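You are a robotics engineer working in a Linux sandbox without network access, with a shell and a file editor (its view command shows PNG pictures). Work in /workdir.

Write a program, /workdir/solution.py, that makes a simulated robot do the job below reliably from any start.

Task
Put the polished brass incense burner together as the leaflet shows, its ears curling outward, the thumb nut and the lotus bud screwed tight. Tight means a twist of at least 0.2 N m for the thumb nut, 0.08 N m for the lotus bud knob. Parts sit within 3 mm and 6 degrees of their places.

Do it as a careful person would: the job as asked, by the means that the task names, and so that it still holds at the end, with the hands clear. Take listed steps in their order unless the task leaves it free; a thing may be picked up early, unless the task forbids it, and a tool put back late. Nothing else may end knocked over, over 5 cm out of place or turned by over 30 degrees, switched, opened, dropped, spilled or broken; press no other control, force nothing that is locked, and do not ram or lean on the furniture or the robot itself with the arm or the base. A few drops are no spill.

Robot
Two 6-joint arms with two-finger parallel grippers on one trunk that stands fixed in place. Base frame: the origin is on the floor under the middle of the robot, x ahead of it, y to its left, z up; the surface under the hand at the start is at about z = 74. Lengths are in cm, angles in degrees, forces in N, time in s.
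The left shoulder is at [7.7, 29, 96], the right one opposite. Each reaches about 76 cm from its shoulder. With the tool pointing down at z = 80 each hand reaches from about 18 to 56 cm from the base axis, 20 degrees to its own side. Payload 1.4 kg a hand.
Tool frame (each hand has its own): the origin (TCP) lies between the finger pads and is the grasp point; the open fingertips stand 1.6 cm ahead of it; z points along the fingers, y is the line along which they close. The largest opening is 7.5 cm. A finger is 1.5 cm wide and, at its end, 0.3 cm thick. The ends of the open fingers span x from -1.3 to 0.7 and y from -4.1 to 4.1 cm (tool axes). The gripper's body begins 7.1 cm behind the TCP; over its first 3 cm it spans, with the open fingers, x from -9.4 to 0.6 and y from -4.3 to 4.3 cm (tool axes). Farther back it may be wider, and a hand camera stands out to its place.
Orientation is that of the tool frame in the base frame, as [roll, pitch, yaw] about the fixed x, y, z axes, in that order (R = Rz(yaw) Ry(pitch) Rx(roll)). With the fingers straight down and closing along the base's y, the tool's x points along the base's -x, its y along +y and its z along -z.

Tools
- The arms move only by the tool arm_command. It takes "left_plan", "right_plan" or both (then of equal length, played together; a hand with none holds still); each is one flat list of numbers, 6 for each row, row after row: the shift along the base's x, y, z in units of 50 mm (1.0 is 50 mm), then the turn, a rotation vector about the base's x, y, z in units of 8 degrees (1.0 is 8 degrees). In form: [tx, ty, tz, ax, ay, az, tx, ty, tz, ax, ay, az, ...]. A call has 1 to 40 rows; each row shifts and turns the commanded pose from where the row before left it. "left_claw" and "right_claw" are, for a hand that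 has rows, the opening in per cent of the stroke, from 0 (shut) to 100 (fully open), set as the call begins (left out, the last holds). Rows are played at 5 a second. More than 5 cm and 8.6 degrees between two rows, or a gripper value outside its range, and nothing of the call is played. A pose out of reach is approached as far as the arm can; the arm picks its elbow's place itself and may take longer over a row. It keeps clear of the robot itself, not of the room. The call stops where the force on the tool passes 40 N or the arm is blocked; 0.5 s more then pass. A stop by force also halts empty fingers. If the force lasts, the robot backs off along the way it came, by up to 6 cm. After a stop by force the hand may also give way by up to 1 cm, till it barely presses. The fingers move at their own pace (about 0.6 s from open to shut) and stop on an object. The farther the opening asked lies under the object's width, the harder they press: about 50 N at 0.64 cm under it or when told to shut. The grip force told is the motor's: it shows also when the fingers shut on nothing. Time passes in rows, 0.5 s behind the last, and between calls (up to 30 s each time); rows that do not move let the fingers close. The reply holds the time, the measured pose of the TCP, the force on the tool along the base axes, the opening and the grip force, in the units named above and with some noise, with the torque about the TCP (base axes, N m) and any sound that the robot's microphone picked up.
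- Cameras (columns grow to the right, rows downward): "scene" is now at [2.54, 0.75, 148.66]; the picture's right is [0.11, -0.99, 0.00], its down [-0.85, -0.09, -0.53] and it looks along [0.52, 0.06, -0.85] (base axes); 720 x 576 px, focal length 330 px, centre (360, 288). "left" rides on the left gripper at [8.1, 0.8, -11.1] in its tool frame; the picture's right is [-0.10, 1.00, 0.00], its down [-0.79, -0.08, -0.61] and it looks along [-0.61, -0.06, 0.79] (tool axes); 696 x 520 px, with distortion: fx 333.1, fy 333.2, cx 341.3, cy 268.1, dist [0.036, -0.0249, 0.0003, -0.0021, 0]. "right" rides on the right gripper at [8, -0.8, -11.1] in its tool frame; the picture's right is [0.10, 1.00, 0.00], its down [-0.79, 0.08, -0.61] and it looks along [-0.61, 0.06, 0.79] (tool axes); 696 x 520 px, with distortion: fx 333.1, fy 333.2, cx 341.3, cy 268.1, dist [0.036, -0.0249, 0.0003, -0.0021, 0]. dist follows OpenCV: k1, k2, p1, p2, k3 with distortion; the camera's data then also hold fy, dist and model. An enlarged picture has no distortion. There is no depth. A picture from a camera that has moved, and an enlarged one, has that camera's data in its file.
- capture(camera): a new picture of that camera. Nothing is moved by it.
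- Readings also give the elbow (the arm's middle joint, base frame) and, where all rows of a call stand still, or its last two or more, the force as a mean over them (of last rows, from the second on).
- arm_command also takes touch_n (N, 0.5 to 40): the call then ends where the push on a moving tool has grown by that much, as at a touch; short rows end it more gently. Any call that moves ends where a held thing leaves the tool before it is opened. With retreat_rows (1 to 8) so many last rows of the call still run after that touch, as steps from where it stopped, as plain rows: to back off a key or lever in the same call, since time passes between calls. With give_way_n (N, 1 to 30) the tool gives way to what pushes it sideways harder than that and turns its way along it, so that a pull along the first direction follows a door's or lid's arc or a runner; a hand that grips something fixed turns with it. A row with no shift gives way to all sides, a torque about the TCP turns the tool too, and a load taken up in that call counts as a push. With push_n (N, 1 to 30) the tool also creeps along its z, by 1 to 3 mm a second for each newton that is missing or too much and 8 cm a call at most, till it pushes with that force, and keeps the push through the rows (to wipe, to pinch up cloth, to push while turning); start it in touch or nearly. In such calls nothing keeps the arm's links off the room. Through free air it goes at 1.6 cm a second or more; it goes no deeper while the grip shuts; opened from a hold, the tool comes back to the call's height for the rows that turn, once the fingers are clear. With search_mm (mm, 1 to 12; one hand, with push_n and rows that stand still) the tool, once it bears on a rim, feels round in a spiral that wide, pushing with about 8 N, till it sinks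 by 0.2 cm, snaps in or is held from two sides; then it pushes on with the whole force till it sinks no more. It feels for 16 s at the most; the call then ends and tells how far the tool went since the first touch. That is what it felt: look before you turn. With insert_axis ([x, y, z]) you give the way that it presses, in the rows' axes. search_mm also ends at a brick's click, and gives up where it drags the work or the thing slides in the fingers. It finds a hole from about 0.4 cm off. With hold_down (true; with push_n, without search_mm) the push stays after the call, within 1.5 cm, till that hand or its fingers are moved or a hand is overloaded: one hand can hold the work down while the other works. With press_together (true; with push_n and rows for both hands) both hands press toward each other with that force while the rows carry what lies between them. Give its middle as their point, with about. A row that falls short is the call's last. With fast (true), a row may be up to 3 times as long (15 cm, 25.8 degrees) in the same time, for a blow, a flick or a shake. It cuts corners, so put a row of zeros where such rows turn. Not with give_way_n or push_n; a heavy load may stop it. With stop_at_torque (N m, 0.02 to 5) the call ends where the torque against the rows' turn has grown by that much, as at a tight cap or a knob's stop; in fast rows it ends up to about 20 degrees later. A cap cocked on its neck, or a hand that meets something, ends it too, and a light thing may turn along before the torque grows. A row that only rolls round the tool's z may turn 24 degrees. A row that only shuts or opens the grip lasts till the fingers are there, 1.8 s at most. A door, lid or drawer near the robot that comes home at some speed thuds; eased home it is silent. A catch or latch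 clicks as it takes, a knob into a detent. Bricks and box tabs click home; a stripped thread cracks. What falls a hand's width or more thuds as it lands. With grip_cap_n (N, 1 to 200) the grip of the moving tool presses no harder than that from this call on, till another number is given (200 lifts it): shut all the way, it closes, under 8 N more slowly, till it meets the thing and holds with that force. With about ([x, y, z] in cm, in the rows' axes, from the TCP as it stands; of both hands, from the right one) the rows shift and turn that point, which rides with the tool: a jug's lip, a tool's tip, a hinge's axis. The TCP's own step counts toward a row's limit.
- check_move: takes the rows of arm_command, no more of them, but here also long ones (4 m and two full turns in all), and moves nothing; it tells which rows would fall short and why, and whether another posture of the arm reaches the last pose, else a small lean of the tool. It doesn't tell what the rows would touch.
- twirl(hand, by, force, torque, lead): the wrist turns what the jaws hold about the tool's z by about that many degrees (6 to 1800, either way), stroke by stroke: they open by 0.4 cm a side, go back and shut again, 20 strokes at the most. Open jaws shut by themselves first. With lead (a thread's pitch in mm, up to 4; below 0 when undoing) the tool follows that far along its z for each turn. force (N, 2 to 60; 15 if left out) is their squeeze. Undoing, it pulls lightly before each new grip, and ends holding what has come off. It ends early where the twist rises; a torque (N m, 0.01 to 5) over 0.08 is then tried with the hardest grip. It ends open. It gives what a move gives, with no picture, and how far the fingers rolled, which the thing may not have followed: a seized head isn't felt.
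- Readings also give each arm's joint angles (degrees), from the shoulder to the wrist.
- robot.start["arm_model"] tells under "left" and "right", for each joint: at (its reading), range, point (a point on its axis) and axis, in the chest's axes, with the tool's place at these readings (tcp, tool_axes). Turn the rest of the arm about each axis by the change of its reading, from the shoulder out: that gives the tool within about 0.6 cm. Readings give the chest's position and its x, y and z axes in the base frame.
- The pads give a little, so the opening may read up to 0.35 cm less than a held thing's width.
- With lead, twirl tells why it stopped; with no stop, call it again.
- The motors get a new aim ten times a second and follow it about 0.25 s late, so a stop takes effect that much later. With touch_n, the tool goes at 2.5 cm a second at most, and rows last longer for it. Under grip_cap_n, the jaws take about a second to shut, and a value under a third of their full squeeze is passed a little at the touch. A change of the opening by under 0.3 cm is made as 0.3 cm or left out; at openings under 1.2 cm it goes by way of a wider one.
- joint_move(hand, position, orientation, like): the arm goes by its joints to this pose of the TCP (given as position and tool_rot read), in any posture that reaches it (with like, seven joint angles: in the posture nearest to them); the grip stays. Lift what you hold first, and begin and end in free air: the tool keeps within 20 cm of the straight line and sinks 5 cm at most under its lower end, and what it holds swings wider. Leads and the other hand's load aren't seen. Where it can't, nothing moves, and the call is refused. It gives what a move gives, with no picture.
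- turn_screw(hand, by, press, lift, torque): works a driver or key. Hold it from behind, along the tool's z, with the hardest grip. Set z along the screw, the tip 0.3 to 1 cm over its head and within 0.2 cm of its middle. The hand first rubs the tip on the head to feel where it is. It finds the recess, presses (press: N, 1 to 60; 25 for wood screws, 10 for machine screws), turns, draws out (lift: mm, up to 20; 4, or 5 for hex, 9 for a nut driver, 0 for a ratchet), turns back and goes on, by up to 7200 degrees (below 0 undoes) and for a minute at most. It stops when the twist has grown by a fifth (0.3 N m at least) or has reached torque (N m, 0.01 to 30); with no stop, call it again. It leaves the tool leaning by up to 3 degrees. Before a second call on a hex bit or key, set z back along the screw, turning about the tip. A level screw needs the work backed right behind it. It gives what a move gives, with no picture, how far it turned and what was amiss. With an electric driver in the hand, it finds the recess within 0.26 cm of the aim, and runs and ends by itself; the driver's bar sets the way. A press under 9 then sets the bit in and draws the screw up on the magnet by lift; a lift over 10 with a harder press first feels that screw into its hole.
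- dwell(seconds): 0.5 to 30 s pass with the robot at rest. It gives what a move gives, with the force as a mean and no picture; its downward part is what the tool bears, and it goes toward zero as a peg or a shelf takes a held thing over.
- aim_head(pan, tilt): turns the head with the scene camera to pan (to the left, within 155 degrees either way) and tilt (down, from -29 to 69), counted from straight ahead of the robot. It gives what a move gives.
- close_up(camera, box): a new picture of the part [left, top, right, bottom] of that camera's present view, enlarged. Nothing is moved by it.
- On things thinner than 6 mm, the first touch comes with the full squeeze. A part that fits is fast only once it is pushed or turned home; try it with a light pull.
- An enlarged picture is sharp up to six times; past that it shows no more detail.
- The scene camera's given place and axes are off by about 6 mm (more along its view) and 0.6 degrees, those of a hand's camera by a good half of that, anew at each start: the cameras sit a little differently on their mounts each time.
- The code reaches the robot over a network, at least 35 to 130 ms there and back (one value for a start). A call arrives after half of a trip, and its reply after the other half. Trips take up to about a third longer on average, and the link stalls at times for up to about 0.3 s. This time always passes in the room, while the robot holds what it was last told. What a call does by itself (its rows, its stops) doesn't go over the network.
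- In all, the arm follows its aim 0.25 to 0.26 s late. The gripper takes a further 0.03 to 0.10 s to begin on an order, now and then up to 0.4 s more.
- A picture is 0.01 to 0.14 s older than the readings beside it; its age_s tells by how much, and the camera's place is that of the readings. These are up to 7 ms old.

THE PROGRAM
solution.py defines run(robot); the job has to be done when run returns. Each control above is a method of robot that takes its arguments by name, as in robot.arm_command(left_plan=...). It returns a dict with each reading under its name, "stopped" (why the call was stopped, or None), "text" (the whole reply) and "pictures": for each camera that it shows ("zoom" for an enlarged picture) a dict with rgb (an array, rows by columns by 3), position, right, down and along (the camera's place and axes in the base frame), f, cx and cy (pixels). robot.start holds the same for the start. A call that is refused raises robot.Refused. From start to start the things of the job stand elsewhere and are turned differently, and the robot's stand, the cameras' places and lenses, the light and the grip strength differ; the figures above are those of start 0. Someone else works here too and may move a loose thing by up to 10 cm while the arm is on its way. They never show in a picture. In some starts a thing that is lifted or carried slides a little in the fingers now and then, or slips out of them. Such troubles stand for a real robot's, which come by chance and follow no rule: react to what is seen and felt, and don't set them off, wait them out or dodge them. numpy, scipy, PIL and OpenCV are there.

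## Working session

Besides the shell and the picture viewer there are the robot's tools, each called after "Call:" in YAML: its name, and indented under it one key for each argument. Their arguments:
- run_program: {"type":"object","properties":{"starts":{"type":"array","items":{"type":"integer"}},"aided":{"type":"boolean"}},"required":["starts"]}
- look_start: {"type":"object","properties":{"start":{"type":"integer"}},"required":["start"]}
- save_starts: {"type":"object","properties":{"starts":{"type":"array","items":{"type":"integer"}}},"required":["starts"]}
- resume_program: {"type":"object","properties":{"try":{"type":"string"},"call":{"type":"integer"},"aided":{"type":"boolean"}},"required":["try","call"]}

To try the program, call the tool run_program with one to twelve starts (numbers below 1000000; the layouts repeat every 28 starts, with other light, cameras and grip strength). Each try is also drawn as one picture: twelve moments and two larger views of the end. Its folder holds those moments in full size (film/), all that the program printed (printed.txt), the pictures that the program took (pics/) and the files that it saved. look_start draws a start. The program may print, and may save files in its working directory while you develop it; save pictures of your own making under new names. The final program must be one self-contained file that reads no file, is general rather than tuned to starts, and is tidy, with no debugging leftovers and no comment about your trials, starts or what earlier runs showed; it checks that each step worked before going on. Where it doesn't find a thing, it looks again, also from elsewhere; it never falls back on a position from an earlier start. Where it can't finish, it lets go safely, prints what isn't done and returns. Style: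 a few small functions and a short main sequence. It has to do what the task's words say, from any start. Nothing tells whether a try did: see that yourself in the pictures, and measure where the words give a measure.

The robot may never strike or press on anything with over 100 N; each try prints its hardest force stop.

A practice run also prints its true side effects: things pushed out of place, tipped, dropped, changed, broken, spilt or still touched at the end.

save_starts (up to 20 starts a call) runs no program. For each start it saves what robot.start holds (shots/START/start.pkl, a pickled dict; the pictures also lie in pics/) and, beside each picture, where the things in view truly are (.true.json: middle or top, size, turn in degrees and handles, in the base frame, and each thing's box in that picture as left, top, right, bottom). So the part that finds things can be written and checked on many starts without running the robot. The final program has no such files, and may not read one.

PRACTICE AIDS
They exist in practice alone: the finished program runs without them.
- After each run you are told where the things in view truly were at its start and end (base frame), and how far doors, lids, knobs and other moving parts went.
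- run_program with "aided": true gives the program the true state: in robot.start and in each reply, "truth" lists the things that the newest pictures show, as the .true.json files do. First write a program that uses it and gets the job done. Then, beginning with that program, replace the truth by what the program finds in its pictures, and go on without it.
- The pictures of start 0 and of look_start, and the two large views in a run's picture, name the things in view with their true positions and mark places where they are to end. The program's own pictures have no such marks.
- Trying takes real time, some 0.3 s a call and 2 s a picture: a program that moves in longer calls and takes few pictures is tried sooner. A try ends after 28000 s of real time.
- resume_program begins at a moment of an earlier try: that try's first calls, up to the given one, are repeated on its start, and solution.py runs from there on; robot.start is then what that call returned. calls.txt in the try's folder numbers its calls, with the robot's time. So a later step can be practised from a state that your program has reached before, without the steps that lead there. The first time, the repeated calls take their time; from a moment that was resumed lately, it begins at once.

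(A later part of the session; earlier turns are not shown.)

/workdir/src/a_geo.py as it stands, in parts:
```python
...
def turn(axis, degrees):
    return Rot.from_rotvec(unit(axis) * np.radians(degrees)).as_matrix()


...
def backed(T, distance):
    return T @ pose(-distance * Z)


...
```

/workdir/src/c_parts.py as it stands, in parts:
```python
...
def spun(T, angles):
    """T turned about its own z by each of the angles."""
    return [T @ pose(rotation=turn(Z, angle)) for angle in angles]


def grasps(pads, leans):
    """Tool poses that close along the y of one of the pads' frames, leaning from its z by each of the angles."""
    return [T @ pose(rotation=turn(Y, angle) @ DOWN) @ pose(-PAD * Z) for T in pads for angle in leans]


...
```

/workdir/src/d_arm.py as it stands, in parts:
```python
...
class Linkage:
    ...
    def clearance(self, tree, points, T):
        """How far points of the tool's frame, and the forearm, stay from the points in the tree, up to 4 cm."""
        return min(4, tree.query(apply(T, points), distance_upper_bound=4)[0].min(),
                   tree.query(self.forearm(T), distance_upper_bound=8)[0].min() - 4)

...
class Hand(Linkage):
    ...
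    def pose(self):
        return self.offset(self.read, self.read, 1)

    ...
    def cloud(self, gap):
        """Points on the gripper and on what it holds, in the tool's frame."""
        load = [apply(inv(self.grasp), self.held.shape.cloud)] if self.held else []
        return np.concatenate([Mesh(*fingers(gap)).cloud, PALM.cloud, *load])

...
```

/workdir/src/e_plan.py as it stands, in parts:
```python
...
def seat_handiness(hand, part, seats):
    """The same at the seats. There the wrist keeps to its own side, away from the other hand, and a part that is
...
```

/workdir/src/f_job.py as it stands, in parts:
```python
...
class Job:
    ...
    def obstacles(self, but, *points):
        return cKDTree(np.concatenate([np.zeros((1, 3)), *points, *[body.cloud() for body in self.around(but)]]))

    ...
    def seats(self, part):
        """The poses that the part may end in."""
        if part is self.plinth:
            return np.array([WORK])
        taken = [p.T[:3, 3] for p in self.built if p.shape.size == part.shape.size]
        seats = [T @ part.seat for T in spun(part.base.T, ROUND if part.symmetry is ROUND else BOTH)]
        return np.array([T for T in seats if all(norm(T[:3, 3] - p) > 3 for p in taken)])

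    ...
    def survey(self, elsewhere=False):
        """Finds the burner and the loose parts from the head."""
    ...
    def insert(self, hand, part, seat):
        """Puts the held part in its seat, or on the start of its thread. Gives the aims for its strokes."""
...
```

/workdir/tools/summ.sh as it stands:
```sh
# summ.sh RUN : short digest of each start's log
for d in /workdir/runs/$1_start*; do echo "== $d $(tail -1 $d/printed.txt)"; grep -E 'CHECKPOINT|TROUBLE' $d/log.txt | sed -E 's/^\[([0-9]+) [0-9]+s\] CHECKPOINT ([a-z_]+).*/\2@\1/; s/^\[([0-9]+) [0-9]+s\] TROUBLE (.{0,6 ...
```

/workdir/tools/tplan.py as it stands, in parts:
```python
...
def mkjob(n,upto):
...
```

View /workdir/v/a.png

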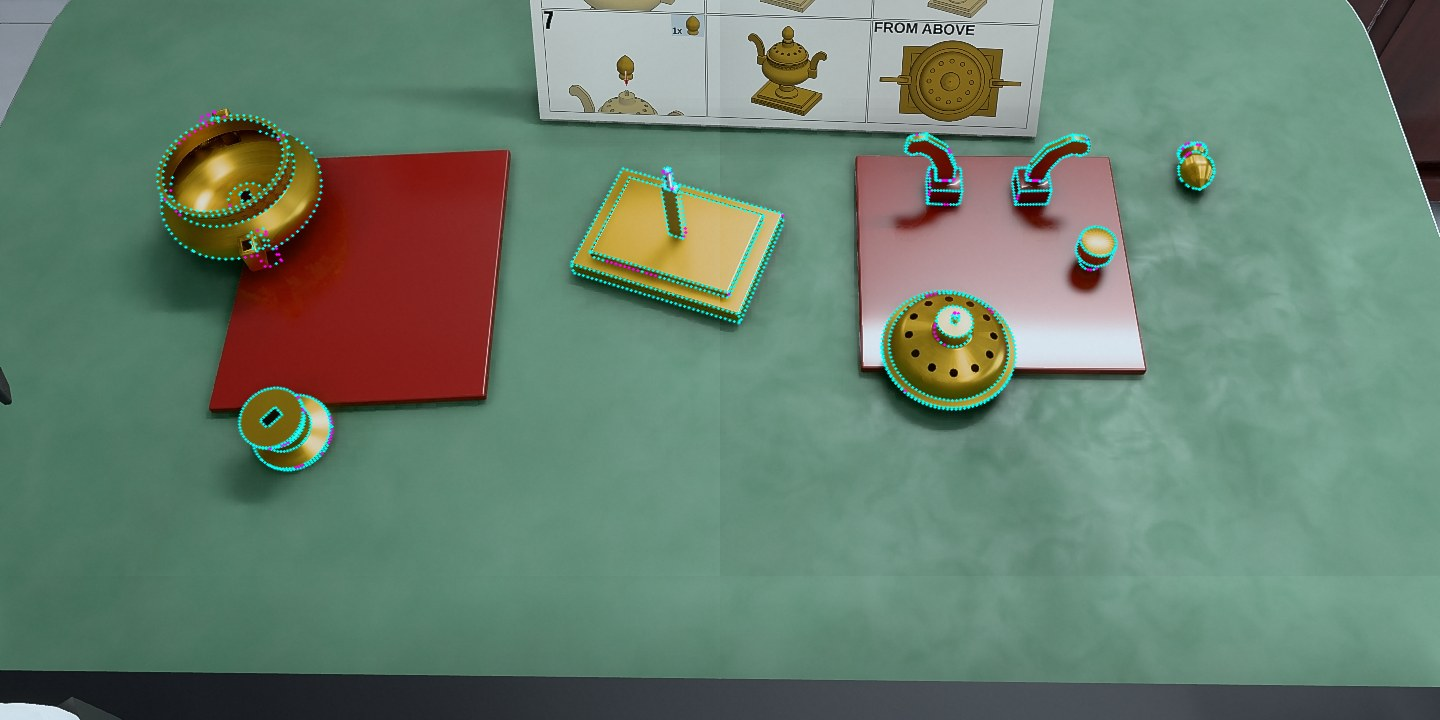

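Call:
run_program:
  starts: [0,4,5,7,9,2,11,12]

```text
start 0: the program ran to its end; ended at 1026 s after 360 calls; force stops 0; side effects: none; picture: runs/030_start0/film.png
truly, at the start (base frame, cm): brass plinth middle [52.0, 9.6, 79.0], turned -109.0 degrees; burner stem middle [35.3, 36.2, 76.4], turned -44.0 degrees; burner bowl middle [54.5, 43.6, 78.1], turned -156.0 degrees; burner ear middle [57.2, -10.1, 78.3], turned 90.0 degrees; burner ear middle [57.2, -19.9, 78.3], turned -90.0 degrees; pierced burner lid middle [42.3, -10.9, 77.6], turned -60.0 degrees; thumb nut middle [50.5, -22.5, 76.3], turned -90.0 degrees; lotus bud knob middle [59.1, -32.1, 75.4], turned 91.0 degrees; long red lacquer board middle [49.3, 33.6, 74.4], turned -86.0 degrees; square red lacquer board middle [51.0, -15.0, 75.3], turned -90.0 degrees
truly, at the end (base frame, cm): brass plinth middle [28.1, -6.7, 79.0], turned -63.0 degrees; burner stem middle [28.1, -6.7, 78.2], turned -64.0 degrees; burner bowl middle [28.1, -6.8, 83.5], turned 116.0 degrees; burner ear middle [57.2, -10.1, 78.3], turned 90.0 degrees; burner ear middle [53.4, -17.6, 76.7], turned 92.0 degrees; pierced burner lid middle [42.3, -10.9, 77.6], turned -61.0 degrees; thumb nut middle [28.1, -6.7, 84.1], turned -77.0 degrees; lotus bud knob middle [59.1, -32.1, 75.4], turned 91.0 degrees; long red lacquer board middle [49.3, 33.6, 74.4], turned -86.0 degrees
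Trying again: the plinth is not where it was.
Trying again: the right arm was stopped in row 6 (right hand): the held thing left the tool; the commanded pose is now the measured one.
Trying again: the first ear is not in sight.
Trying again: the first ear is not in sight.
Trying again: the first ear is not in sight.
Trying again: the first ear is not in sight.
Trying again: the first ear is not in sight.
Trying again: the first ear is not in sight.
Trying again: the first ear is not in sight.
Not in place: first ear, second ear, lid, lotus bud.

start 4: the program ran to its end; ended at 1617 s after 531 calls; force stops 0; side effects: none; picture: runs/030_start4/film.png
truly, at the start (base frame, cm): brass plinth middle [51.9, 15.0, 79.0], turned -76.0 degrees; burner stem middle [41.4, 39.0, 76.8], turned -12.0 degrees; burner bowl middle [56.0, 37.3, 78.1], turned -91.0 degrees; burner ear middle [58.1, -5.4, 78.3], turned 86.0 degrees; burner ear middle [57.4, -15.2, 78.3], turned -94.0 degrees; pierced burner lid middle [45.5, -7.6, 77.6], turned -159.0 degrees; thumb nut middle [51.1, -18.2, 76.3], turned 178.0 degrees; lotus bud knob middle [42.4, -19.2, 76.1], turned -33.0 degrees; long red lacquer board middle [52.0, 37.4, 74.4], turned -91.0 degrees; square red lacquer board middle [51.6, -9.8, 75.3], turned -94.0 degrees; incense burner leaflet middle [75.5, 17.6, 87.3], turned -90.0 degrees
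truly, at the end (base frame, cm): brass plinth middle [29.0, -9.1, 79.0], turned -63.0 degrees; burner stem middle [29.0, -9.1, 78.2], turned -62.0 degrees; burner bowl middle [29.0, -9.1, 83.5], turned -63.0 degrees; burner ear middle [25.4, -1.8, 86.6], turned 117.0 degrees; burner ear middle [32.7, -16.3, 86.6], turned -63.0 degrees; pierced burner lid middle [29.1, -9.1, 88.9], turned 151.0 degrees; thumb nut middle [29.0, -9.1, 84.1], turned 154.0 degrees; lotus bud knob middle [29.1, -9.1, 92.9], turned 35.0 degrees; long red lacquer board middle [52.0, 37.4, 74.4], turned -91.0 degrees
Trying again: the left arm was stopped in row 7 (left hand): the held thing left the tool; the commanded pose is now the measured one.
Trying again: the right arm was stopped in row 8 (right hand): the held thing left the tool; the commanded pose is now the measured one.
The incense burner is put together.

start 5: the program ran to its end; ended at 1799 s after 583 calls; force stops 0; side effects: none; picture: runs/030_start5/film.png
truly, at the start (base frame, cm): brass plinth middle [52.0, 7.9, 79.0], turned -77.0 degrees; burner stem middle [36.8, 36.2, 76.0], turned 172.0 degrees; burner bowl middle [56.2, 30.2, 78.1], turned -93.0 degrees; burner ear middle [57.3, -10.7, 78.3], turned 87.0 degrees; burner ear middle [56.8, -20.6, 78.3], turned -93.0 degrees; pierced burner lid middle [42.6, -9.1, 77.6], turned -126.0 degrees; thumb nut middle [52.9, -20.1, 76.3], turned 123.0 degrees; lotus bud knob middle [45.0, -20.5, 76.1], turned 33.0 degrees; long red lacquer board middle [52.2, 30.5, 74.4], turned -93.0 degrees; square red lacquer board middle [50.8, -15.3, 75.3], turned -93.0 degrees
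truly, at the end (base frame, cm): brass plinth middle [28.9, -8.3, 79.0], turned -64.0 degrees; burner stem middle [28.8, -8.3, 78.2], turned 115.0 degrees; burner bowl middle [28.9, -8.3, 83.5], turned -66.0 degrees; burner ear middle [25.6, -0.8, 86.6], turned 114.0 degrees; burner ear middle [32.2, -15.8, 86.6], turned -66.0 degrees; pierced burner lid middle [29.0, -8.3, 88.9], turned 176.0 degrees; thumb nut middle [28.9, -8.3, 84.1], turned -135.0 degrees; lotus bud knob middle [29.0, -8.3, 92.9], turned 94.0 degrees; long red lacquer board middle [52.2, 30.5, 74.4], turned -93.0 degrees
Trying again: the left arm was stopped in row 18 (left hand): the arm was blocked; the commanded pose is now the measured one.
Trying again: the left arm was stopped in row 9 (left hand): the held thing left the tool; the commanded pose is now the measured one.
Trying again: the left arm was stopped in row 13 (left hand): the held thing left the tool; the commanded pose is now the measured one.
Trying again: the bowl is not where it was.
The incense burner is put together.

start 7: the program ran to its end; ended at 1644 s after 528 calls; force stops 0; side effects: none; picture: runs/030_start7/film.png
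truly, at the start (base frame, cm): brass plinth middle [51.9, 15.0, 79.0], turned -78.0 degrees; burner stem middle [43.4, 41.5, 76.8], turned 32.0 degrees; burner ear middle [59.4, -6.0, 78.3], turned 89.0 degrees; burner ear middle [59.3, -15.8, 78.3], turned -91.0 degrees; pierced burner lid middle [49.2, -6.8, 77.6], turned -91.0 degrees; thumb nut middle [54.0, -17.6, 76.3], turned -47.0 degrees; lotus bud knob middle [47.9, -16.2, 76.1], turned -125.0 degrees; long red lacquer board middle [51.7, 37.8, 74.4], turned -88.0 degrees
truly, at the end (base frame, cm): brass plinth middle [28.3, -10.5, 79.0], turned -64.0 degrees; burner stem middle [28.3, -10.5, 78.2], turned -65.0 degrees; burner bowl middle [28.3, -10.6, 83.5], turned 113.0 degrees; burner ear middle [25.1, -3.0, 86.6], turned 113.0 degrees; burner ear middle [31.5, -18.1, 86.6], turned -67.0 degrees; pierced burner lid middle [28.4, -10.6, 88.9], turned 123.0 degrees; thumb nut middle [28.3, -10.5, 84.1], turned -59.0 degrees; lotus bud knob middle [28.4, -10.6, 92.9], turned -103.0 degrees; long red lacquer board middle [51.7, 37.8, 74.4], turned -88.0 degrees
The incense burner is put together.

start 9: the program ran to its end; ended at 1663 s after 535 calls; force stops 0; side effects: none; picture: runs/030_start9/film.png
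truly, at the start (base frame, cm): brass plinth middle [53.6, 8.9, 79.0], turned -93.0 degrees; burner stem middle [41.7, 32.5, 76.8], turned -135.0 degrees; burner bowl middle [59.0, 26.7, 78.1], turned -87.0 degrees; burner ear middle [57.2, -10.1, 78.3], turned 90.0 degrees; burner ear middle [57.2, -19.9, 78.3], turned -90.0 degrees; pierced burner lid middle [42.2, -11.5, 77.6], turned -34.0 degrees; thumb nut middle [50.8, -21.1, 76.3], turned 180.0 degrees; lotus bud knob middle [53.4, -13.8, 76.1], turned -7.0 degrees; long red lacquer board middle [52.0, 32.5, 74.4], turned -90.0 degrees; square red lacquer board middle [51.0, -15.0, 75.3], turned -90.0 degrees
truly, at the end (base frame, cm): brass plinth middle [27.3, -8.2, 79.0], turned -65.0 degrees; burner stem middle [27.2, -8.2, 78.2], turned 114.0 degrees; burner bowl middle [27.3, -8.2, 83.5], turned -66.0 degrees; burner ear middle [24.0, -0.8, 86.6], turned 114.0 degrees; burner ear middle [30.6, -15.7, 86.6], turned -66.0 degrees; pierced burner lid middle [27.4, -8.2, 88.9], turned -157.0 degrees; thumb nut middle [27.3, -8.2, 84.1], turned -172.0 degrees; lotus bud knob middle [27.4, -8.2, 92.9], turned 103.0 degrees; long red lacquer board middle [52.0, 32.5, 74.4], turned -90.0 degrees; square red lacquer board middle [51.0, -15.0, 75.3], turned -90.0 degrees
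Trying again: the left arm was stopped in row 8 (left hand): the held thing left the tool; the commanded pose is now the measured one.
Trying again: the left arm was stopped in row 4 (left hand): the held thing left the tool; the commanded pose is now the measured one.
The incense burner is put together.

start 2: the program ran to its end; ended at 2212 s after 651 calls; force stops 0; side effects: none; picture: runs/030_start2/film.png
truly, at the start (base frame, cm): brass plinth middle [52.8, 5.9, 79.0], turned -101.0 degrees; burner stem middle [37.3, 29.4, 76.4], turned 116.0 degrees; burner bowl middle [55.1, 31.6, 78.1], turned -93.0 degrees; burner ear middle [57.2, -10.1, 78.3], turned 90.0 degrees; burner ear middle [57.2, -19.9, 78.3], turned -90.0 degrees; pierced burner lid middle [47.0, -11.0, 77.6], turned -90.0 degrees; thumb nut middle [46.5, -32.4, 75.5], turned -25.0 degrees; lotus bud knob middle [44.6, -20.4, 76.1], turned 137.0 degrees; long red lacquer board middle [51.1, 31.8, 74.4], turned -93.0 degrees; square red lacquer board middle [51.0, -15.0, 75.3], turned -90.0 degrees
truly, at the end (base frame, cm): brass plinth middle [28.6, -7.8, 79.0], turned -64.0 degrees; burner stem middle [28.7, -7.8, 78.2], turned 115.0 degrees; burner bowl middle [28.6, -7.8, 83.5], turned -69.0 degrees; burner ear middle [25.7, -0.2, 86.6], turned 111.0 degrees; burner ear middle [31.5, -15.4, 86.6], turned -69.0 degrees; pierced burner lid middle [28.7, -7.9, 88.9], turned -158.0 degrees; thumb nut middle [28.6, -7.8, 84.1], turned -37.0 degrees; lotus bud knob middle [28.7, -7.9, 92.9], turned -146.0 degrees; long red lacquer board middle [51.1, 31.8, 74.4], turned -93.0 degrees; square red lacquer board middle [50.9, -15.0, 75.3], turned -90.0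 degrees
Trying again: the left arm was stopped in row 28 (left hand): the arm was blocked; the commanded pose is now the measured one.
Trying again: no grip on the thumb nut suits its seat.
The incense burner is put together.

start 11: the program ran to its end; ended at 1711 s after 551 calls; force stops 0; side effects: none; picture: runs/030_start11/film.png
truly, at the start (base frame, cm): brass plinth middle [53.9, 2.4, 79.0], turned -82.0 degrees; burner stem middle [41.5, 33.7, 76.8], turned -73.0 degrees; burner bowl middle [55.8, 31.0, 78.1], turned -85.0 degrees; burner ear middle [57.2, -15.1, 78.3], turned 90.0 degrees; burner ear middle [57.2, -24.9, 78.3], turned -90.0 degrees; pierced burner lid middle [47.0, -16.0, 77.6], turned -90.0 degrees; thumb nut middle [51.9, -29.8, 76.3], turned -55.0 degrees; lotus bud knob middle [44.1, -24.2, 76.1], turned -13.0 degrees; long red lacquer board middle [51.2, 28.8, 74.4], turned -98.0 degrees; square red lacquer board middle [51.0, -20.0, 75.3], turned -90.0 degrees
truly, at the end (base frame, cm): brass plinth middle [28.1, -8.3, 79.0], turned -63.0 degrees; burner stem middle [28.1, -8.3, 78.2], turned -62.0 degrees; burner bowl middle [28.2, -8.3, 83.5], turned 114.0 degrees; burner ear middle [24.9, -0.8, 86.6], turned 114.0 degrees; burner ear middle [31.5, -15.8, 86.6], turned -66.0 degrees; pierced burner lid middle [28.1, -8.2, 88.9], turned -154.0 degrees; thumb nut middle [28.1, -8.3, 84.1], turned -54.0 degrees; lotus bud knob middle [28.1, -8.2, 92.9], turned 104.0 degrees; long red lacquer board middle [51.2, 28.8, 74.4], turned -98.0 degrees; square red lacquer board middle [51.1, -20.1, 75.3], turned -90.0 degrees
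Trying again: the left arm was stopped in row 24 (left hand): the arm was blocked; the commanded pose is now the measured one.
Trying again: the left arm was stopped in row 4 (left hand): the held thing left the tool; the commanded pose is now the measured one.
Trying again: the right arm was stopped in row 8 (right hand): the held thing left the tool; the commanded pose is now the measured one.
The incense burner is put together.

start 12: the program ran to its end; ended at 1656 s after 529 calls; force stops 0; side effects: none; picture: runs/030_start12/film.png
truly, at the start (base frame, cm): brass plinth middle [51.3, 17.4, 79.0], turned -89.0 degrees; burner stem middle [38.6, 38.7, 76.5], turned -109.0 degrees; burner bowl middle [55.4, 40.8, 78.1], turned -85.0 degrees; burner ear middle [57.3, -4.7, 78.3], turned 88.0 degrees; burner ear middle [57.0, -14.5, 78.3], turned -92.0 degrees; pierced burner lid middle [48.6, -4.1, 77.6], turned -109.0 degrees; thumb nut middle [49.8, -13.6, 76.3], turned -163.0 degrees; lotus bud knob middle [42.0, -16.5, 76.1], turned -1.0 degrees; long red lacquer board middle [52.0, 37.5, 74.4], turned -90.0 degrees; square red lacquer board middle [51.0, -9.4, 75.3], turned -92.0 degrees
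truly, at the end (base frame, cm): brass plinth middle [28.2, -6.8, 79.0], turned -64.0 degrees; burner stem middle [28.3, -6.8, 78.2], turned 115.0 degrees; burner bowl middle [28.2, -6.9, 83.5], turned -66.0 degrees; burner ear middle [24.9, 0.6, 86.6], turned 114.0 degrees; burner ear middle [31.5, -14.3, 86.6], turned -66.0 degrees; pierced burner lid middle [28.3, -6.9, 88.9], turned -153.0 degrees; thumb nut middle [28.2, -6.8, 84.1], turned 29.0 degrees; lotus bud knob middle [28.3, -6.9, 92.9], turned 63.0 degrees; long red lacquer board middle [52.0, 37.5, 74.4], turned -90.0 degrees
Trying again: the thumb nut is not where it was.
The incense burner is put together.
```

```bash
cd /workdir; cp -r src src_v6
sh tools/summ.sh 030; grep -v '^      \.' runs/030_start0/log.txt | tail -52 | head -24 | cut -c1-250; ls runs/030_start0 | tail -32
```

```text
== /workdir/runs/030_start0 Not in place: first ear, second ear, lid, lotus bud.
survey@9 <<12 the plinth is not where it was>> plinth@44 stem@78 bowl@110 thumb_nut@243 <<255 the right arm was stopped in row 6 (right hand): the held th>> <<271 the first ear is not in sight>> <<287 the first ear is not in sight>> <<301 the first ear is not in sight>> <<315 the first ear is not in sight>> <<331 the first ear is not in sight>> <<345 the first ear is not in sight>> <<359 the first ear is not in sight>> 
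== /workdir/runs/030_start11 The incense burner is put together.
survey@9 <<20 the left arm was stopped in row 24 (left hand): the arm was >> plinth@53 <<62 the left arm was stopped in row 4 (left hand): the held thin>> stem@108 bowl@139 thumb_nut@272 first_ear@301 second_ear@332 <<343 the right arm was stopped in row 8 (right hand): the held th>> lid@378 lotus_bud@547 
== /workdir/runs/030_start12 The incense burner is put together.
survey@9 plinth@33 stem@66 bowl@99 <<103 the thumb nut is not where it was>> thumb_nut@263 first_ear@299 second_ear@329 lid@357 lotus_bud@525 
== /workdir/runs/030_start2 The incense burner is put together.
survey@9 <<20 the left arm was stopped in row 28 (left hand): the arm was >> plinth@54 stem@90 bowl@121 <<223 no grip on the thumb nut suits its seat>> thumb_nut@386 first_ear@419 second_ear@448 lid@475 lotus_bud@647 
== /workdir/runs/030_start4 The incense burner is put together.
survey@9 plinth@32 <<41 the left arm was stopped in row 7 (left hand): the held thin>> stem@90 bowl@123 thumb_nut@257 first_ear@288 second_ear@318 lid@345 <<387 the right arm was stopped in row 8 (right hand): the held th>> lotus_bud@527 
== /workdir/runs/030_start5 The incense burner is put together.
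survey@9 <<22 the left arm was stopped in row 18 (left hand): the arm was >> plinth@56 <<64 the left arm was stopped in row 9 (left hand): the held thin>> stem@105 <<122 the left arm was stopped in row 13 (left hand): the held thi>> <<135 the bowl is not where it was>> bowl@191 thumb_nut@341 first_ear@371 second_ear@403 lid@430 lotus_bud@579 
== /workdir/runs/030_start7 The incense burner is put together.
survey@9 plinth@32 stem@64 bowl@128 thumb_nut@263 first_ear@294 second_ear@328 lid@355 lotus_bud@523 
== /workdir/runs/030_start9 The incense burner is put together.
survey@9 plinth@32 <<40 the left arm was stopped in row 8 (left hand): the held thin>> <<58 the left arm was stopped in row 4 (left hand): the held thin>> stem@102 bowl@141 thumb_nut@275 first_ear@306 second_ear@338 lid@365 lotus_bud@531 
[158 541s]    stroke 0.49 190 [2.7, 1.7, 6.0] [0.24, -0.08, 0.1] 2.64 
[165 560s]    stroke 0.44 190 [4.0, 3.0, 7.2] [-0.12, 0.11, 0.06] 2.64 
[172 581s]    stroke 0.38 190 [4.6, 3.6, 5.4] [-0.03, 0.06, 0.04] 2.64 
[179 599s]    stroke 0.33 190 [-0.6, 0.9, 3.1] [-0.14, 0.0, 0.07] 2.6 
[186 617s]    stroke 0.28 190 [1.6, 1.7, 6.6] [-0.24, 0.0, 0.07] 2.64 
[191 625s] observe [0.86 0.78] [0.84 0.81] jump [ 0.01 -0.06 -0.06 -0.18 -0.02 -0.44] slid 
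[191 625s]    height [ 0.03 -0.01  0.26 -1.44 -0.05 -0.09]
[195 641s]    stroke 0.26 190 [1.9, 0.3, 6.2] [0.06, 0.1, 0.1] 2.64 
[202 667s]    stroke 0.2 190 [4.8, 2.6, 5.3] [-0.26, 0.21, 0.1] 2.6 
[209 695s]    stroke 0.15 190 [0.4, 0.3, 4.3] [-0.03, -0.1, 0.12] 2.64 
[216 728s]    stroke 0.1 190 [1.9, 0.8, 5.6] [-0.16, 0.19, 0.11] 2.6 
[223 750s] REPLY stopped in row 17 (right hand): the torque grew by the amount asked; the commanded pose is now the measured one [('stopped in row 17 (right hand)', 'the torque grew by the amount asked; the commanded pose is now the measured one')]
[223 750s]    stroke 0.05 116 [-0.1, 1.5, 0.7] [-0.15, -0.01, -0.03] 2.6 
[230 761s] REPLY stopped in row 4 (right hand): the torque grew by the amount asked; the commanded pose is now the measured one [('stopped in row 4 (right hand)', 'the torque grew by the amount asked; the commanded pose is now the measured one')]
[230 761s]    stroke 0.01 19 [-0.3, 2.4, 1.4] [0.06, -0.19, -0.12] 2.64 
[237 772s] REPLY stopped in row 4 (right hand): the torque grew by the amount asked; the commanded pose is now the measured one [('stopped in row 4 (right hand)', 'the torque grew by the amount asked; the commanded pose is now the measured one')]
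[237 772s]    stroke 0.01 15 [0.0, 1.4, 1.2] [0.02, -0.12, -0.05] 2.6 
[243 780s] observe [0.87 0.79] [0.83 0.83] jump [-0.06  0.08 -0.01  0.03 -0.03  0.04] slid 
[243 780s]    confirm [ 0.02  0.01  0.04 -1.07  0.37  0.39] 
[243 780s] CHECKPOINT thumb_nut call 243
[243 780s] plan first ear [-1.0, 1.2] right 0 [ -6  65  46  48 -55  13] [  5  20 102  58 -55 -14] [ 32. -14.  83.] [0. 0. 1.]
[247 793s] look first ear 0.7 jump [ 1.96  1.52 -0.98  0.47  0.3  -0.52] part [ 57.89 -20.99  77.92] [ 0.   -0.04  1.  ] 
[247 793s] plan first ear [1.2] right 0 [ -8  60  53  49 -55   9] [  2  16 103  64 -55 -20] [ 32. -14.  83.] [0. 0. 1.]
[249 796s] look first ear 0.73 jump [ 0.01 -0.    0.07 -0.21 -0.12  0.47] part [ 57.88 -20.99  77.92] [ 0.   -0.04  1.  ] 
d040_search.jpg
d040_search.pkl
d041_survey.jpg
d041_survey.pkl
d042_search.jpg
d042_search.pkl
d043_search.jpg
d043_search.pkl
d044_survey.jpg
d044_survey.pkl
d045_search.jpg
d045_search.pkl
d046_search.jpg
d046_search.pkl
d047_survey.jpg
d047_survey.pkl
d048_search.jpg
d048_search.pkl
d049_search.jpg
d049_search.pkl
d050_survey.jpg
d050_survey.pkl
d051_search.jpg
d051_search.pkl
d052_search.jpg
d052_search.pkl
film
film.png
log.txt
pics
printed.txt
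solution.py
```

```bash
cd /workdir; awk '/CHECKPOINT thumb_nut/{f=1} f' runs/030_start0/log.txt | sed -n 5,32p | cut -c1-220; ls runs/030_start0/*survey.jpg; python3 - <<'E'
from PIL import Image
import glob
fs=sorted(glob.glob('/workdir/runs/030_start0/*survey.jpg'))
im=Image.open(fs[3]); print(fs[3]); im.crop((760,60,1300,460)).resize((1080,800),Image.LANCZOS).save('/workdir/v/a.png')
E
```

```text
      .    guesses [0.21 0.21 0.69 0.7  0.7 ] [-89. -90. 142. 145. 146.]
[247 793s] look first ear 0.7 jump [ 1.96  1.52 -0.98  0.47  0.3  -0.52] part [ 57.89 -20.99  77.92] [ 0.   -0.04  1.  ] 
[247 793s] plan first ear [1.2] right 0 [ -8  60  53  49 -55   9] [  2  16 103  64 -55 -20] [ 32. -14.  83.] [0. 0. 1.]
      . travel right [ 56.31 -27.02  84.27] [-13.  57.  50.  61. -56.   1.] [1.9, 1.9, 1.9, 1.9, 1.9, 1.9]
      .    guesses [0.74] [161.]
[249 796s] look first ear 0.73 jump [ 0.01 -0.    0.07 -0.21 -0.12  0.47] part [ 57.88 -20.99  77.92] [ 0.   -0.04  1.  ] 
[249 796s] plan first ear [1.2] right 0 [ -8  60  53  48 -55  10] [  2  16 104  63 -55 -20] [ 32. -14.  83.] [0. 0. 1.]
      .    guesses [0.69 0.7  0.7  0.7  0.7  0.69] [143. 145. 145. 145. 145. 144.]
[251 800s] look first ear 0.7 jump [ 0.01 -0.16 -0.07  0.21  0.16 -0.77] part [ 57.88 -21.    77.92] [ 0.   -0.04  1.  ] 
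[253 804s] grip first ear 2.2 50.0 [-0.04 -0.04  0.19  0.04 -0.07 -0.13]
[254 807s] lift 2.2 [-0.04 -0.49  1.22 -0.73 -0.03 -0.24]
      . travel right [ 32.62 -16.27  93.83] [  2.  12.  98.  74. -55. -20.] [1.3, 1.3, 1.3, 1.3, 1.3, 1.3]
[255 809s] REPLY stopped in row 6 (right hand): the held thing left the tool; the commanded pose is now the measured one [('stopped in row 6 (right hand)', 'the held thing left the tool; the commanded pose is now the mea
[255 809s] AGAIN the right arm was stopped in row 6 (right hand): the held thing left the tool; the commanded pose is now the measured one
[255 809s] TROUBLE the right arm was stopped in row 6 (right hand): the held thing left the tool; the commanded pose is now the measured one
      . travel right [ 26. -44.  98.] [-37.  -1.  88.  91.  -4.  -6.] [2.5, 2.5, 2.5, 2.5, 2.5, 2.5]
      . find [0.79 0.5 ]
[264 819s] burner [-0.17 -0.01 -0.07 -0.3   0.54 -1.18]
      . find [0.95 0.5 ]
      . find [0.87 0.5 ]
      . find [0.92 0.5 ]
      . find [0.5  0.41 0.41]
[264 821s] survey 64 [('first ', None), ('second', [58.0, -12.0, 78.0, 1.0]), ('lid', [43.0, -12.0, 78.0, 1.0]), ('lotus ', [59.0, -33.0, 76.0, -0.0])]
      . travel left [32.41 14.39 95.  ] [-25.   7.  89.  80.  18.  65.] [2.5, 2.5, 2.5, 2.5, 2.5, 2.5]
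      .    guesses [0.43 0.73] [ 30. 315.]
      . find [0.5]
      . travel left [26. 44. 98.] [38.  6. 85. 93. -1.  6.] [2.5, 2.5, 2.5, 2.5, 2.5, 2.5]
      . travel right [ 32.41 -29.61  95.  ] [ -5.  -5.  99.  87. -24. -98.] [2.5, 2.5, 2.5, 2.5, 2.5, 2.5]
runs/030_start0/d001_survey.jpg
runs/030_start0/d003_survey.jpg
runs/030_start0/d006_survey.jpg
runs/030_start0/d032_survey.jpg
runs/030_start0/d035_survey.jpg
runs/030_start0/d038_survey.jpg
runs/030_start0/d041_survey.jpg
runs/030_start0/d044_survey.jpg
runs/030_start0/d047_survey.jpg
runs/030_start0/d050_survey.jpg
/workdir/runs/030_start0/d032_survey.jpg
```

View /workdir/v/a.png

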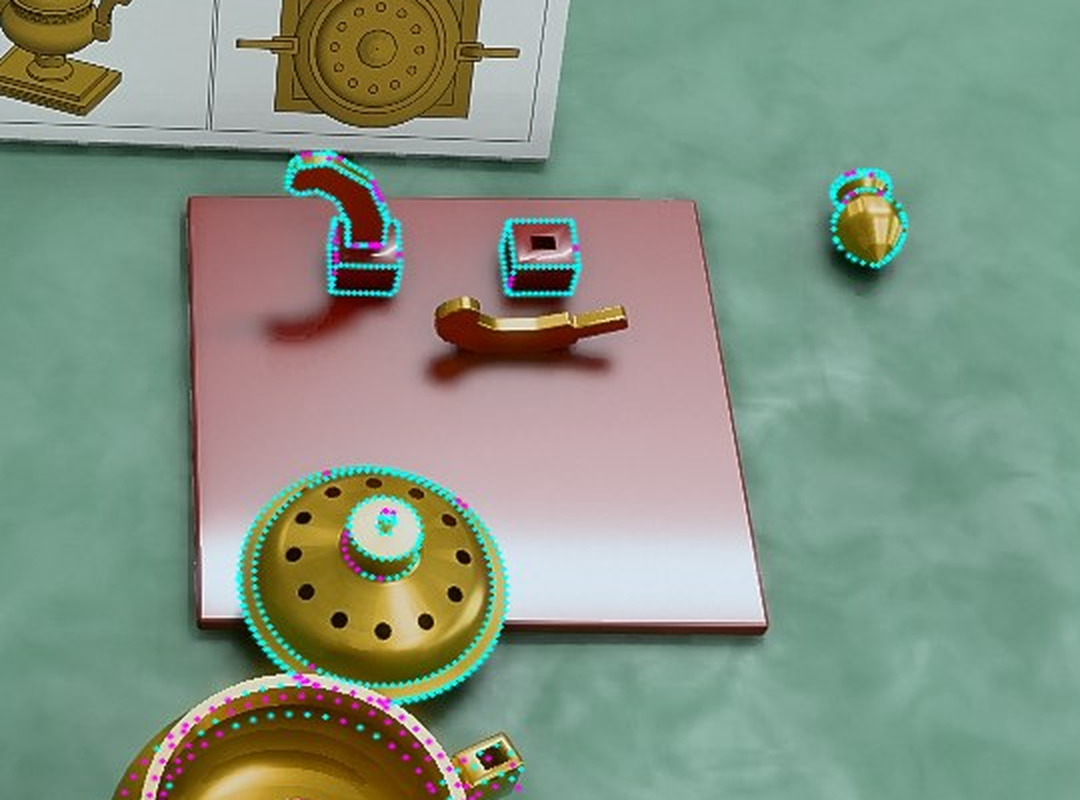

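```bash
cd /workdir; for s in 2 5 11 4; do echo == $s; awk '/CHECKPOINT survey/{f=1} /CHECKPOINT plinth/{f=0} f' runs/030_start$s/log.txt | grep -v '^      \.' | grep -E 'grip|drag|TROUBLE|survey' | cut -c1-150; done; echo; awk '/CHECKPOINT bowl/{f=1} /stroke/{f=0} f' runs/030_start2/log.txt | grep -v '^      \.' | grep -E 'plan|grip|TROUBLE|look' | cut -c1-200
```

```text
== 2
[9 45s] CHECKPOINT survey call 9
[16 64s] grip plinth 0.68 59.4 [-0.01 -0.07 -0.08 -0.13  0.03 -0.01]
[19 81s] drag [-0.06  0.03  0.25 -0.92 -2.52  0.91] [-1.39  0.36  0.  ]
[20 89s] TROUBLE the left arm was stopped in row 28 (left hand): the arm was blocked; the commanded pose is now the measured one
[30 121s] survey 66 [('plinth', [27.0, -5.0, 79.0, 1.0]), ('stem', [37.0, 29.0, 77.0, 0.98]), ('bowl', [54.0, 31.0, 78.0, 1.0]), ('thumb ', [46.0, -32
[38 142s] grip plinth 0.69 59.0 [-0.05  0.11 -0.11  0.28  0.32  0.09]
[41 160s] drag [0.07 0.01 0.09 0.57 0.9  0.03] [ 0.6  -0.24  0.  ]
[44 170s] drag [-0.02  0.28  0.17  1.38  0.31  0.43] [-0.18 -0.91  0.  ]
[54 197s] survey 67 [('plinth', [29.0, -8.0, 79.0, 1.0]), ('stem', [37.0, 29.0, 77.0, 0.98]), ('bowl', [54.0, 31.0, 78.0, 1.0]), ('thumb ', [46.0, -32
== 5
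[9 47s] CHECKPOINT survey call 9
[17 68s] grip plinth 0.7 55.9 [ 0.02  0.1   0.14 -0.14  0.1  -0.17]
[20 87s] drag [-0.21 -0.1   0.41 -2.02 -1.49  0.34] [-1.   0.9  0. ]
[22 98s] TROUBLE the left arm was stopped in row 18 (left hand): the arm was blocked; the commanded pose is now the measured one
[32 120s] survey 70 [('plinth', [28.0, -7.0, 79.0, 1.0]), ('stem', [36.0, 36.0, 76.0, 1.0]), ('bowl', [55.0, 30.0, 79.0, 1.0]), ('thumb ', [53.0, -20.
[40 141s] grip plinth 0.7 56.3 [-0.06  0.09 -0.06  0.17  0.08  0.13]
[43 156s] drag [-0.03  0.08  0.2   0.48  0.38  0.13] [ 0.14 -0.17  0.  ]
[46 169s] drag [ 0.05 -0.17  0.27  1.1   0.18  0.51] [-0.03 -0.4   0.  ]
[56 191s] survey 69 [('plinth', [29.0, -9.0, 79.0, 1.0]), ('stem', [36.0, 36.0, 76.0, 1.0]), ('bowl', [55.0, 30.0, 79.0, 1.0]), ('thumb ', [53.0, -20.
== 11
[9 44s] CHECKPOINT survey call 9
[16 63s] grip plinth 0.7 57.9 [-0.04 -0.05 -0.18  0.11  0.23 -0.04]
[19 81s] drag [-0.07  0.06  0.06 -0.07 -1.41  1.69] [-0.96 -0.03  0.  ]
[20 86s] TROUBLE the left arm was stopped in row 24 (left hand): the arm was blocked; the commanded pose is now the measured one
[30 107s] survey 73 [('plinth', [27.0, -7.0, 79.0, 1.0]), ('stem', [42.0, 34.0, 77.0, 1.0]), ('bowl', [56.0, 31.0, 79.0, 1.0]), ('thumb ', [52.0, -30.
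[37 126s] grip plinth 0.7 57.8 [-0.04  0.05 -0.05  0.1  -0.08 -0.01]
[40 137s] drag [-0.21  0.06  0.23  0.43  1.82 -0.62] [ 1.15 -0.15  0.  ]
[43 152s] drag [-0.09  0.17  0.23  2.09  1.28  0.7 ] [ 0.49 -1.02  0.  ]
[53 180s] survey 72 [('plinth', [28.0, -8.0, 79.0, 1.0]), ('stem', [42.0, 34.0, 77.0, 1.0]), ('bowl', [56.0, 31.0, 79.0, 1.0]), ('thumb ', [52.0, -30.
== 4
[9 34s] CHECKPOINT survey call 9
[16 51s] grip plinth 0.7 53.7 [-0.08  0.03 -0.12  0.09  0.05 -0.03]
[19 68s] drag [ 0.14 -0.08  0.04 -0.4  -1.73  0.  ] [-0.79  0.26  0.  ]
[22 82s] drag [ 0.18  0.22  0.64  0.94 -0.28  0.66] [-0.52 -0.75  0.  ]
[32 107s] survey 64 [('plinth', [28.0, -9.0, 79.0, 1.0]), ('stem', [41.0, 39.0, 77.0, 1.0]), ('bowl', [55.0, 37.0, 79.0, 1.0]), ('thumb ', [50.0, -18.

[121 440s] plan thumb nut [-1.0, -1.0, -1.0, -1.0, -1.0, -1.0, -1.0, 0.59] right 3 [-16  36 101  31 -44 -82] [-5 47 82 70 -6 14] [ 37. -30.  76.] [-0.9  0.3 -0.4]
[125 459s] look thumb nut 0.71 jump [-1.16  1.5   0.64 -1.9  -1.81 -8.17] part [ 46.19 -32.39  75.89] [ 0.03 -0.01 -1.  ] 
[125 475s] plan thumb nut [-1.0, -1.0, -1.0, 0.63] right 3 [-18  39  99  27 -45 -74] [-13  56  66  74 -15  36] [ 42. -31.  76.] [-0.5  0.8 -0.4]
[127 486s] look thumb nut 0.67 jump [ 0.2  -0.35  0.04  0.24 -0.33  1.19] part [ 46.2  -32.37  75.89] [ 0.04 -0.   -1.  ] 
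[129 489s] grip thumb nut 2.65 59.9 [-0.04  0.05 -0.01  0.06 -0.05  0.25]
[138 520s] look thumb nut 0.74 jump [-1.17  2.01  0.17 -7.47 -4.57 -0.12] part [ 41.17 -29.85  75.41] [-0.5   0.86  0.09] 
[138 543s] plan thumb nut [-1.0, -1.0, -1.0, 0.0, -1.0, 1.2] right 2 [-13  55  68  71 -13  38] [-10  56  65  73  -9  22] [ 42. -31.  75.] [-0.8  0.6  0.1]
[141 554s] look thumb nut 0.76 jump [-0.04 -0.09  0.    0.11  0.18 -0.46] part [ 41.17 -29.85  75.41] [-0.5   0.86  0.09] 
[141 574s] plan thumb nut [-1.0, -1.0, 1.2] right 2 [-13  55  68  71 -13  38] [-10  55  65  72  -9  21] [ 42. -31.  75.] [-0.8  0.6  0.1]
[143 584s] look thumb nut 0.79 jump [ 0.38 -0.37 -0.08 -0.02 -0.22  0.18] part [ 41.17 -29.85  75.41] [-0.5   0.86  0.09] 
[145 588s] grip thumb nut 2.64 58.9 [-0.07  0.01  0.   -0.16 -0.07  0.17]
[155 616s] look thumb nut 0.79 jump [-0.6   0.39 -0.12 -1.58 -1.66  1.01] part [ 41.11 -29.94  75.36] [-0.76  0.64  0.05] 
[155 634s] plan thumb nut [-1.0, -1.0, -1.0, 0.33, -1.0, 1.2] right 2 [-10  58  60  77 -10  22] [-10  58  61  76 -10  22] [ 42. -31.  75.] [-0.8  0.6  0.1]
[158 644s] look thumb nut 0.79 jump [-0.18 -0.03  0.12 -0.18  0.08 -0.05] part [ 41.11 -29.94  75.36] [-0.76  0.64  0.05] 
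[158 659s] plan thumb nut [-1.0, 0.33, 1.2] right 2 [-9 54 66 71 -7 24] [-10  54  68  69  -8  23] [ 42. -31.  75.] [-0.8  0.6  0.1]
[160 669s] look thumb nut 0.8 jump [ 0.64 -0.32 -0.05  0.1   0.15  0.06] part [ 41.11 -29.93  75.36] [-0.76  0.64  0.05] 
[162 673s] grip thumb nut 2.63 58.9 [ 0.05 -0.05  0.03  0.1   0.01 -0.01]
[172 703s] look thumb nut 0.81 jump [-0.51  0.32 -0.22  0.24 -0.18  0.93] part [ 41.16 -29.96  75.36] [-0.76  0.64  0.05] 
[172 717s] plan thumb nut [-1.0, -1.0, -1.0, 0.33, -1.0, 1.2] right 2 [-9 53 67 70 -8 24] [-10  53  68  69  -8  24] [ 42. -31.  75.] [-0.8  0.6  0.1]
[175 731s] look thumb nut 0.8 jump [-0.08 -0.03  0.13 -0.07 -0.11 -0.11] part [ 41.16 -29.96  75.36] [-0.76  0.64  0.05] 
[175 742s] plan thumb nut [-1.0, 0.33, 1.2] right 2 [-9 54 67 70 -8 24] [-10  53  68  70  -8  24] [ 42. -31.  75.] [-0.8  0.6  0.1]
[177 751s] look thumb nut 0.74 jump [ 0.48 -0.46  0.07  0.03  0.02  0.17] part [ 41.17 -29.96  75.36] [-0.76  0.64  0.05] 
[179 755s] grip thumb nut 2.63 59.4 [ 0.07 -0.07  0.03 -0.11 -0.02  0.04]
[189 786s] look thumb nut 0.8 jump [-0.37  0.27 -0.15  0.03  0.08  0.81] part [ 41.28 -29.95  75.36] [-0.76  0.64  0.05] 
[189 796s] plan thumb nut [-1.0, -1.0, -1.0, 0.33, -1.0, 1.2] right 2 [-9 53 67 70 -8 26] [-9 53 69 69 -8 25] [ 42. -31.  75.] [-0.8  0.6  0.1]
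[192 805s] look thumb nut 0.79 jump [-0.06  0.02  0.04  0.03 -0.08 -0.12] part [ 41.28 -29.95  75.36] [-0.76  0.64  0.05] 
[192 814s] plan thumb nut [-1.0, 0.33, 1.2] right 2 [-9 54 67 70 -8 25] [-9 53 68 69 -8 25] [ 42. -31.  75.] [-0.8  0.6  0.1]
[194 822s] look thumb nut 0.76 jump [ 0.49 -0.38  0.13 -0.27  0.22  0.05] part [ 41.29 -29.95  75.36] [-0.76  0.64  0.05] 
[196 825s] grip thumb nut 2.63 58.6 [ 0.08  0.01  0.02  0.02 -0.19  0.09]
[206 857s] look thumb nut 0.8 jump [-0.36  0.3  -0.18  0.07  0.    0.32] part [ 41.21 -29.99  75.36] [-0.76  0.64  0.05] 
[206 869s] plan thumb nut [-1.0, -1.0, -1.0, 0.33, -1.0, 1.2] right 2 [-9 53 68 69 -8 26] [-9 52 69 69 -8 25] [ 42. -31.  75.] [-0.8  0.6  0.1]
[209 878s] look thumb nut 0.8 jump [-0.07 -0.04  0.09  0.03 -0.12 -0.19] part [ 41.22 -29.98  75.36] [-0.76  0.64  0.05] 
[209 893s] plan thumb nut [-1.0, 0.33, 1.2] right 2 [-9 54 67 70 -8 26] [-9 53 69 69 -8 25] [ 42. -31.  75.] [-0.8  0.6  0.1]
[211 903s] look thumb nut 0.78 jump [ 0.49 -0.37  0.06 -0.04  0.12 -0.04] part [ 41.22 -29.98  75.36] [-0.76  0.64  0.05] 
[213 907s] grip thumb nut 2.63 58.6 [ 0.11 -0.03  0.14  0.05 -0.02 -0.16]
[223 938s] look thumb nut 0.8 jump [-0.33  0.34 -0.19 -0.02  0.08  0.42] part [ 41.15 -29.91  75.36] [-0.76  0.64  0.05] 
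[223 938s] TROUBLE no grip on the thumb nut suits its seat
[234 992s] plan thumb nut [-1.0, -1.0, -1.0, 1.2] right 1 [ -4  31 102  29   7  30] [-32  57  86  70 -43  52] [ 36. -30.  74.] [0.  0.1 1. ]
[237 1007s] look thumb nut 0.82 jump [ 1.8  -1.68  0.36  5.56  6.72  1.16] part [ 42.25 -31.04  75.8 ] [-0.77  0.61  0.19] 
[237 1029s] plan thumb nut [-1.0, 1.2] right 1 [  2  26 114  16  15  35] [-24  55  83  72 -34  43] [ 36. -30.  74.] [-0.   0.1  1. ]
[239 1040s] look thumb nut 0.86 jump [ 0.07 -0.13 -0.17 -0.15 -0.16 -0.42] part [ 42.25 -31.04  75.8 ] [-0.77  0.6   0.19] 
[239 1055s] plan thumb nut [-1.0, 1.2] right 1 [  4  25 119  10  18  35] [-23  51  86  68 -31  46] [ 36. -30.  74.] [-0.   0.1  1. ]
[241 1064s] look thumb nut 0.89 jump [ 0.09 -0.08  0.08 -0.18 -0.14  0.15] part [ 42.25 -31.04  75.8 ] [-0.77  0.6   0.19] 
[243 1068s] grip thumb nut 2.63 58.9 [-0.1  -0.02 -0.05  0.05  0.06 -0.06]
[253 1100s] look thumb nut 0.89 jump [-0.18  0.14  0.24  2.52  1.79 -0.04] part [ 36.01 -29.75  75.47] [-0.01  0.01  1.  ] 
[253 1102s] plan thumb nut [-1.0, 0.65] right 0 [ -6  29 106  42  -1  41] [ 52  14 105  59  -1 -96] [28. -8. 82.] [0. 0. 1.]
[256 1108s] look thumb nut 0.92 jump [-0.13 -0.21 -0.45 -0.33 -0.46 -0.06] part [ 36.01 -29.75  75.47] [-0.    0.01  1.  ] 
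[256 1109s] plan thumb nut [0.65] right 0 [ -5  29 104  44  -1  42] [ 52  14 104  61  -1 -96] [28. -8. 82.] [0. 0. 1.]
[258 1113s] look thumb nut 0.89 jump [ 0.02 -0.05  0.07  0.01 -0.01 -0.02] part [ 36.01 -29.75  75.47] [-0.    0.01  1.  ] 
[260 1116s] grip thumb nut 2.64 58.7 [ 0.07 -0.01 -0.03 -0.05  0.08  0.2 ]
```

```bash
cd /workdir; sed -n 17,24p runs/030_start2/calls.txt | cut -c1-420; grep -n 'plan plinth' runs/030_start{2,5,11,4,9,7,12,0}/log.txt | awk -F: '!s[$1]++' | cut -c1-200; sed -n '/drag/,/TROUBLE/p' runs/030_start2/log.txt | head -4 | cut -c1-400
```

```text
17 48.5 s arm_command
18 52.6 s arm_command
19 56.5 s arm_command
20 63.3 s arm_command
21 66.8 s arm_command
22 68.6 s arm_command
23 72.7 s arm_command
24 79.0 s arm_command
runs/030_start2/log.txt:14:[9 45s] plan plinth [0.69, 1.2] left 0 [-21  63  38  73  34  78] [-59  30 102  14   3   4] [28. -8. 74.] [0. 0. 1.]
runs/030_start5/log.txt:14:[9 47s] plan plinth [1.2, -1.0] left 0 [-26  59  42  69  12  50] [-60  42  74  49   1   4] [28. -8. 74.] [0. 0. 1.]
runs/030_start11/log.txt:14:[9 45s] plan plinth [1.03, 0.34] left 0 [-25  62  38  62  25  53] [-59  32  96  23   2   4] [28. -8. 74.] [0. 0. 1.]
runs/030_start4/log.txt:14:[9 35s] plan plinth [1.2, -1.0] left 0 [-21  56  48  73   4  56] [-60  52  56  67   0   4] [28. -8. 74.] [0. 0. 1.]
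runs/030_start9/log.txt:14:[9 43s] plan plinth [0.97, -1.0] left 0 [-18  61  40  70  29  72] [-59  32  96  23   2   4] [28. -8. 74.] [0. 0. 1.]
runs/030_start7/log.txt:14:[9 52s] plan plinth [1.2, -1.0] left 0 [-21  54  52  71   4  57] [-60  52  56  67   0   4] [28. -8. 74.] [0. 0. 1.]
runs/030_start12/log.txt:14:[9 42s] plan plinth [1.2, -1.0] left 0 [-20  57  48  76   0  69] [-60  58  46  77   0   4] [28. -8. 74.] [0. 0. 1.]
runs/030_start0/log.txt:14:[9 44s] plan plinth [0.18, 1.2] right 0 [ 35  63  41  41 -22 -29] [ 29  20 114  42 -40 -85] [28. -8. 74.] [0. 0. 1.]
[19 81s] drag [-0.06  0.03  0.25 -0.92 -2.52  0.91] [-1.39  0.36  0.  ]
[20 89s] REPLY stopped in row 28 (left hand): the arm was blocked; the commanded pose is now the measured one [('stops so far', 1), ('stopped in row 28 (left hand)', 'the arm was blocked; the commanded pose is now the measured one')]
[20 89s] TROUBLE the left arm was stopped in row 28 (left hand): the arm was blocked; the commanded pose is now the measured one
[41 160s] drag [0.07 0.01 0.09 0.57 0.9  0.03] [ 0.6  -0.24  0.  ]
```

```bash
cd /workdir; export OMP_NUM_THREADS=1; cat > tools/tear.py <<'E'
import sys; sys.path.insert(0,'/workdir/tools')
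from tplan import *
job=mkjob(0,4); p=job.parts[4]; p.mesh=p.shape; seats=job.seats(p); tree=job.obstacles(p)
print(seats[:,:3,3])
sites={'curl':pose([2.2,0,6.15],turn(Y,49)),'shaft':pose([0.35,0,4.35],turn(Y,20))}
leans=list(range(-180,180,10))
for name,P,spins in [('curl',sites['curl'],(90,270)),('shaft',sites['shaft'],(90,270)),('face',pose([2.2,0,6.15]),(0,180))]:
  for sp in spins:
    G=np.array(grasps(spun(P,[sp]),leans)); p.grasps=G
    for h in job.hands:
      m=seat_handiness(h,p,seats)
      pts=h.cloud(p.width+.8); pts=pts[pts[:,2]<-.5]
      for i in range(2):
        c=[min(h.clearance(tree,pts,backed(seats[i]@g,b))-mg for b,mg in((0,.3),(5.5,1.2)))/.6 for g in G]
        mm=np.minimum(m[i],c); ok=[(l,round(float(x),1)) for l,x in zip(leans,mm) if x>0.1]
        if ok: print(name,sp,h.side,'seat',i,' '.join(f'{l}:{x}' for l,x in ok))
E
python3 tools/tear.py
```

```text
[[ 31.25 -14.54  83.02]
 [ 25.35  -2.46  83.02]]
curl 90 left seat 1 -30:0.2 -20:0.7 -10:0.6 0:0.9 10:0.9 20:0.4
curl 90 right seat 0 -30:0.2 -20:0.9 -10:1.2 0:0.6
curl 270 left seat 1 -40:0.7 -30:0.7 -20:0.6 -10:0.9 0:0.9 10:1.2 20:1.2 30:1.2 40:1.2 50:1.2
shaft 90 left seat 1 -30:0.5 -20:1.2 -10:1.2 0:1.2 10:1.2 20:1.0
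shaft 90 right seat 0 -20:0.4 -10:1.0 0:1.2 10:1.0
shaft 270 left seat 1 -40:0.6 -30:1.2 -20:1.2 -10:1.2 0:1.2 10:1.2 20:1.2 30:1.2 40:1.2 50:0.5
shaft 270 right seat 1 -40:0.6 -30:1.2 -20:1.0 -10:0.5 0:0.1
face 0 left seat 0 -50:1.2 -40:1.2 -30:1.2
face 0 right seat 0 -40:0.1 -30:0.9 -20:1.2 -10:1.2 0:1.2 10:1.2 20:1.2 30:1.2 40:1.2 50:0.8 60:0.3
face 0 right seat 1 -50:1.2 -40:1.2 -30:1.2 -20:1.2 -10:1.2 0:0.7
face 180 left seat 1 -50:0.7 -40:1.0 -30:1.2 -20:1.2 -10:1.2 0:1.2
face 180 right seat 0 -40:0.3 -30:1.1 -20:1.2 -10:1.2 0:1.2 10:1.1 20:0.3
face 180 right seat 1 10:0.4 20:0.8 30:1.1 40:1.2 50:0.2
```

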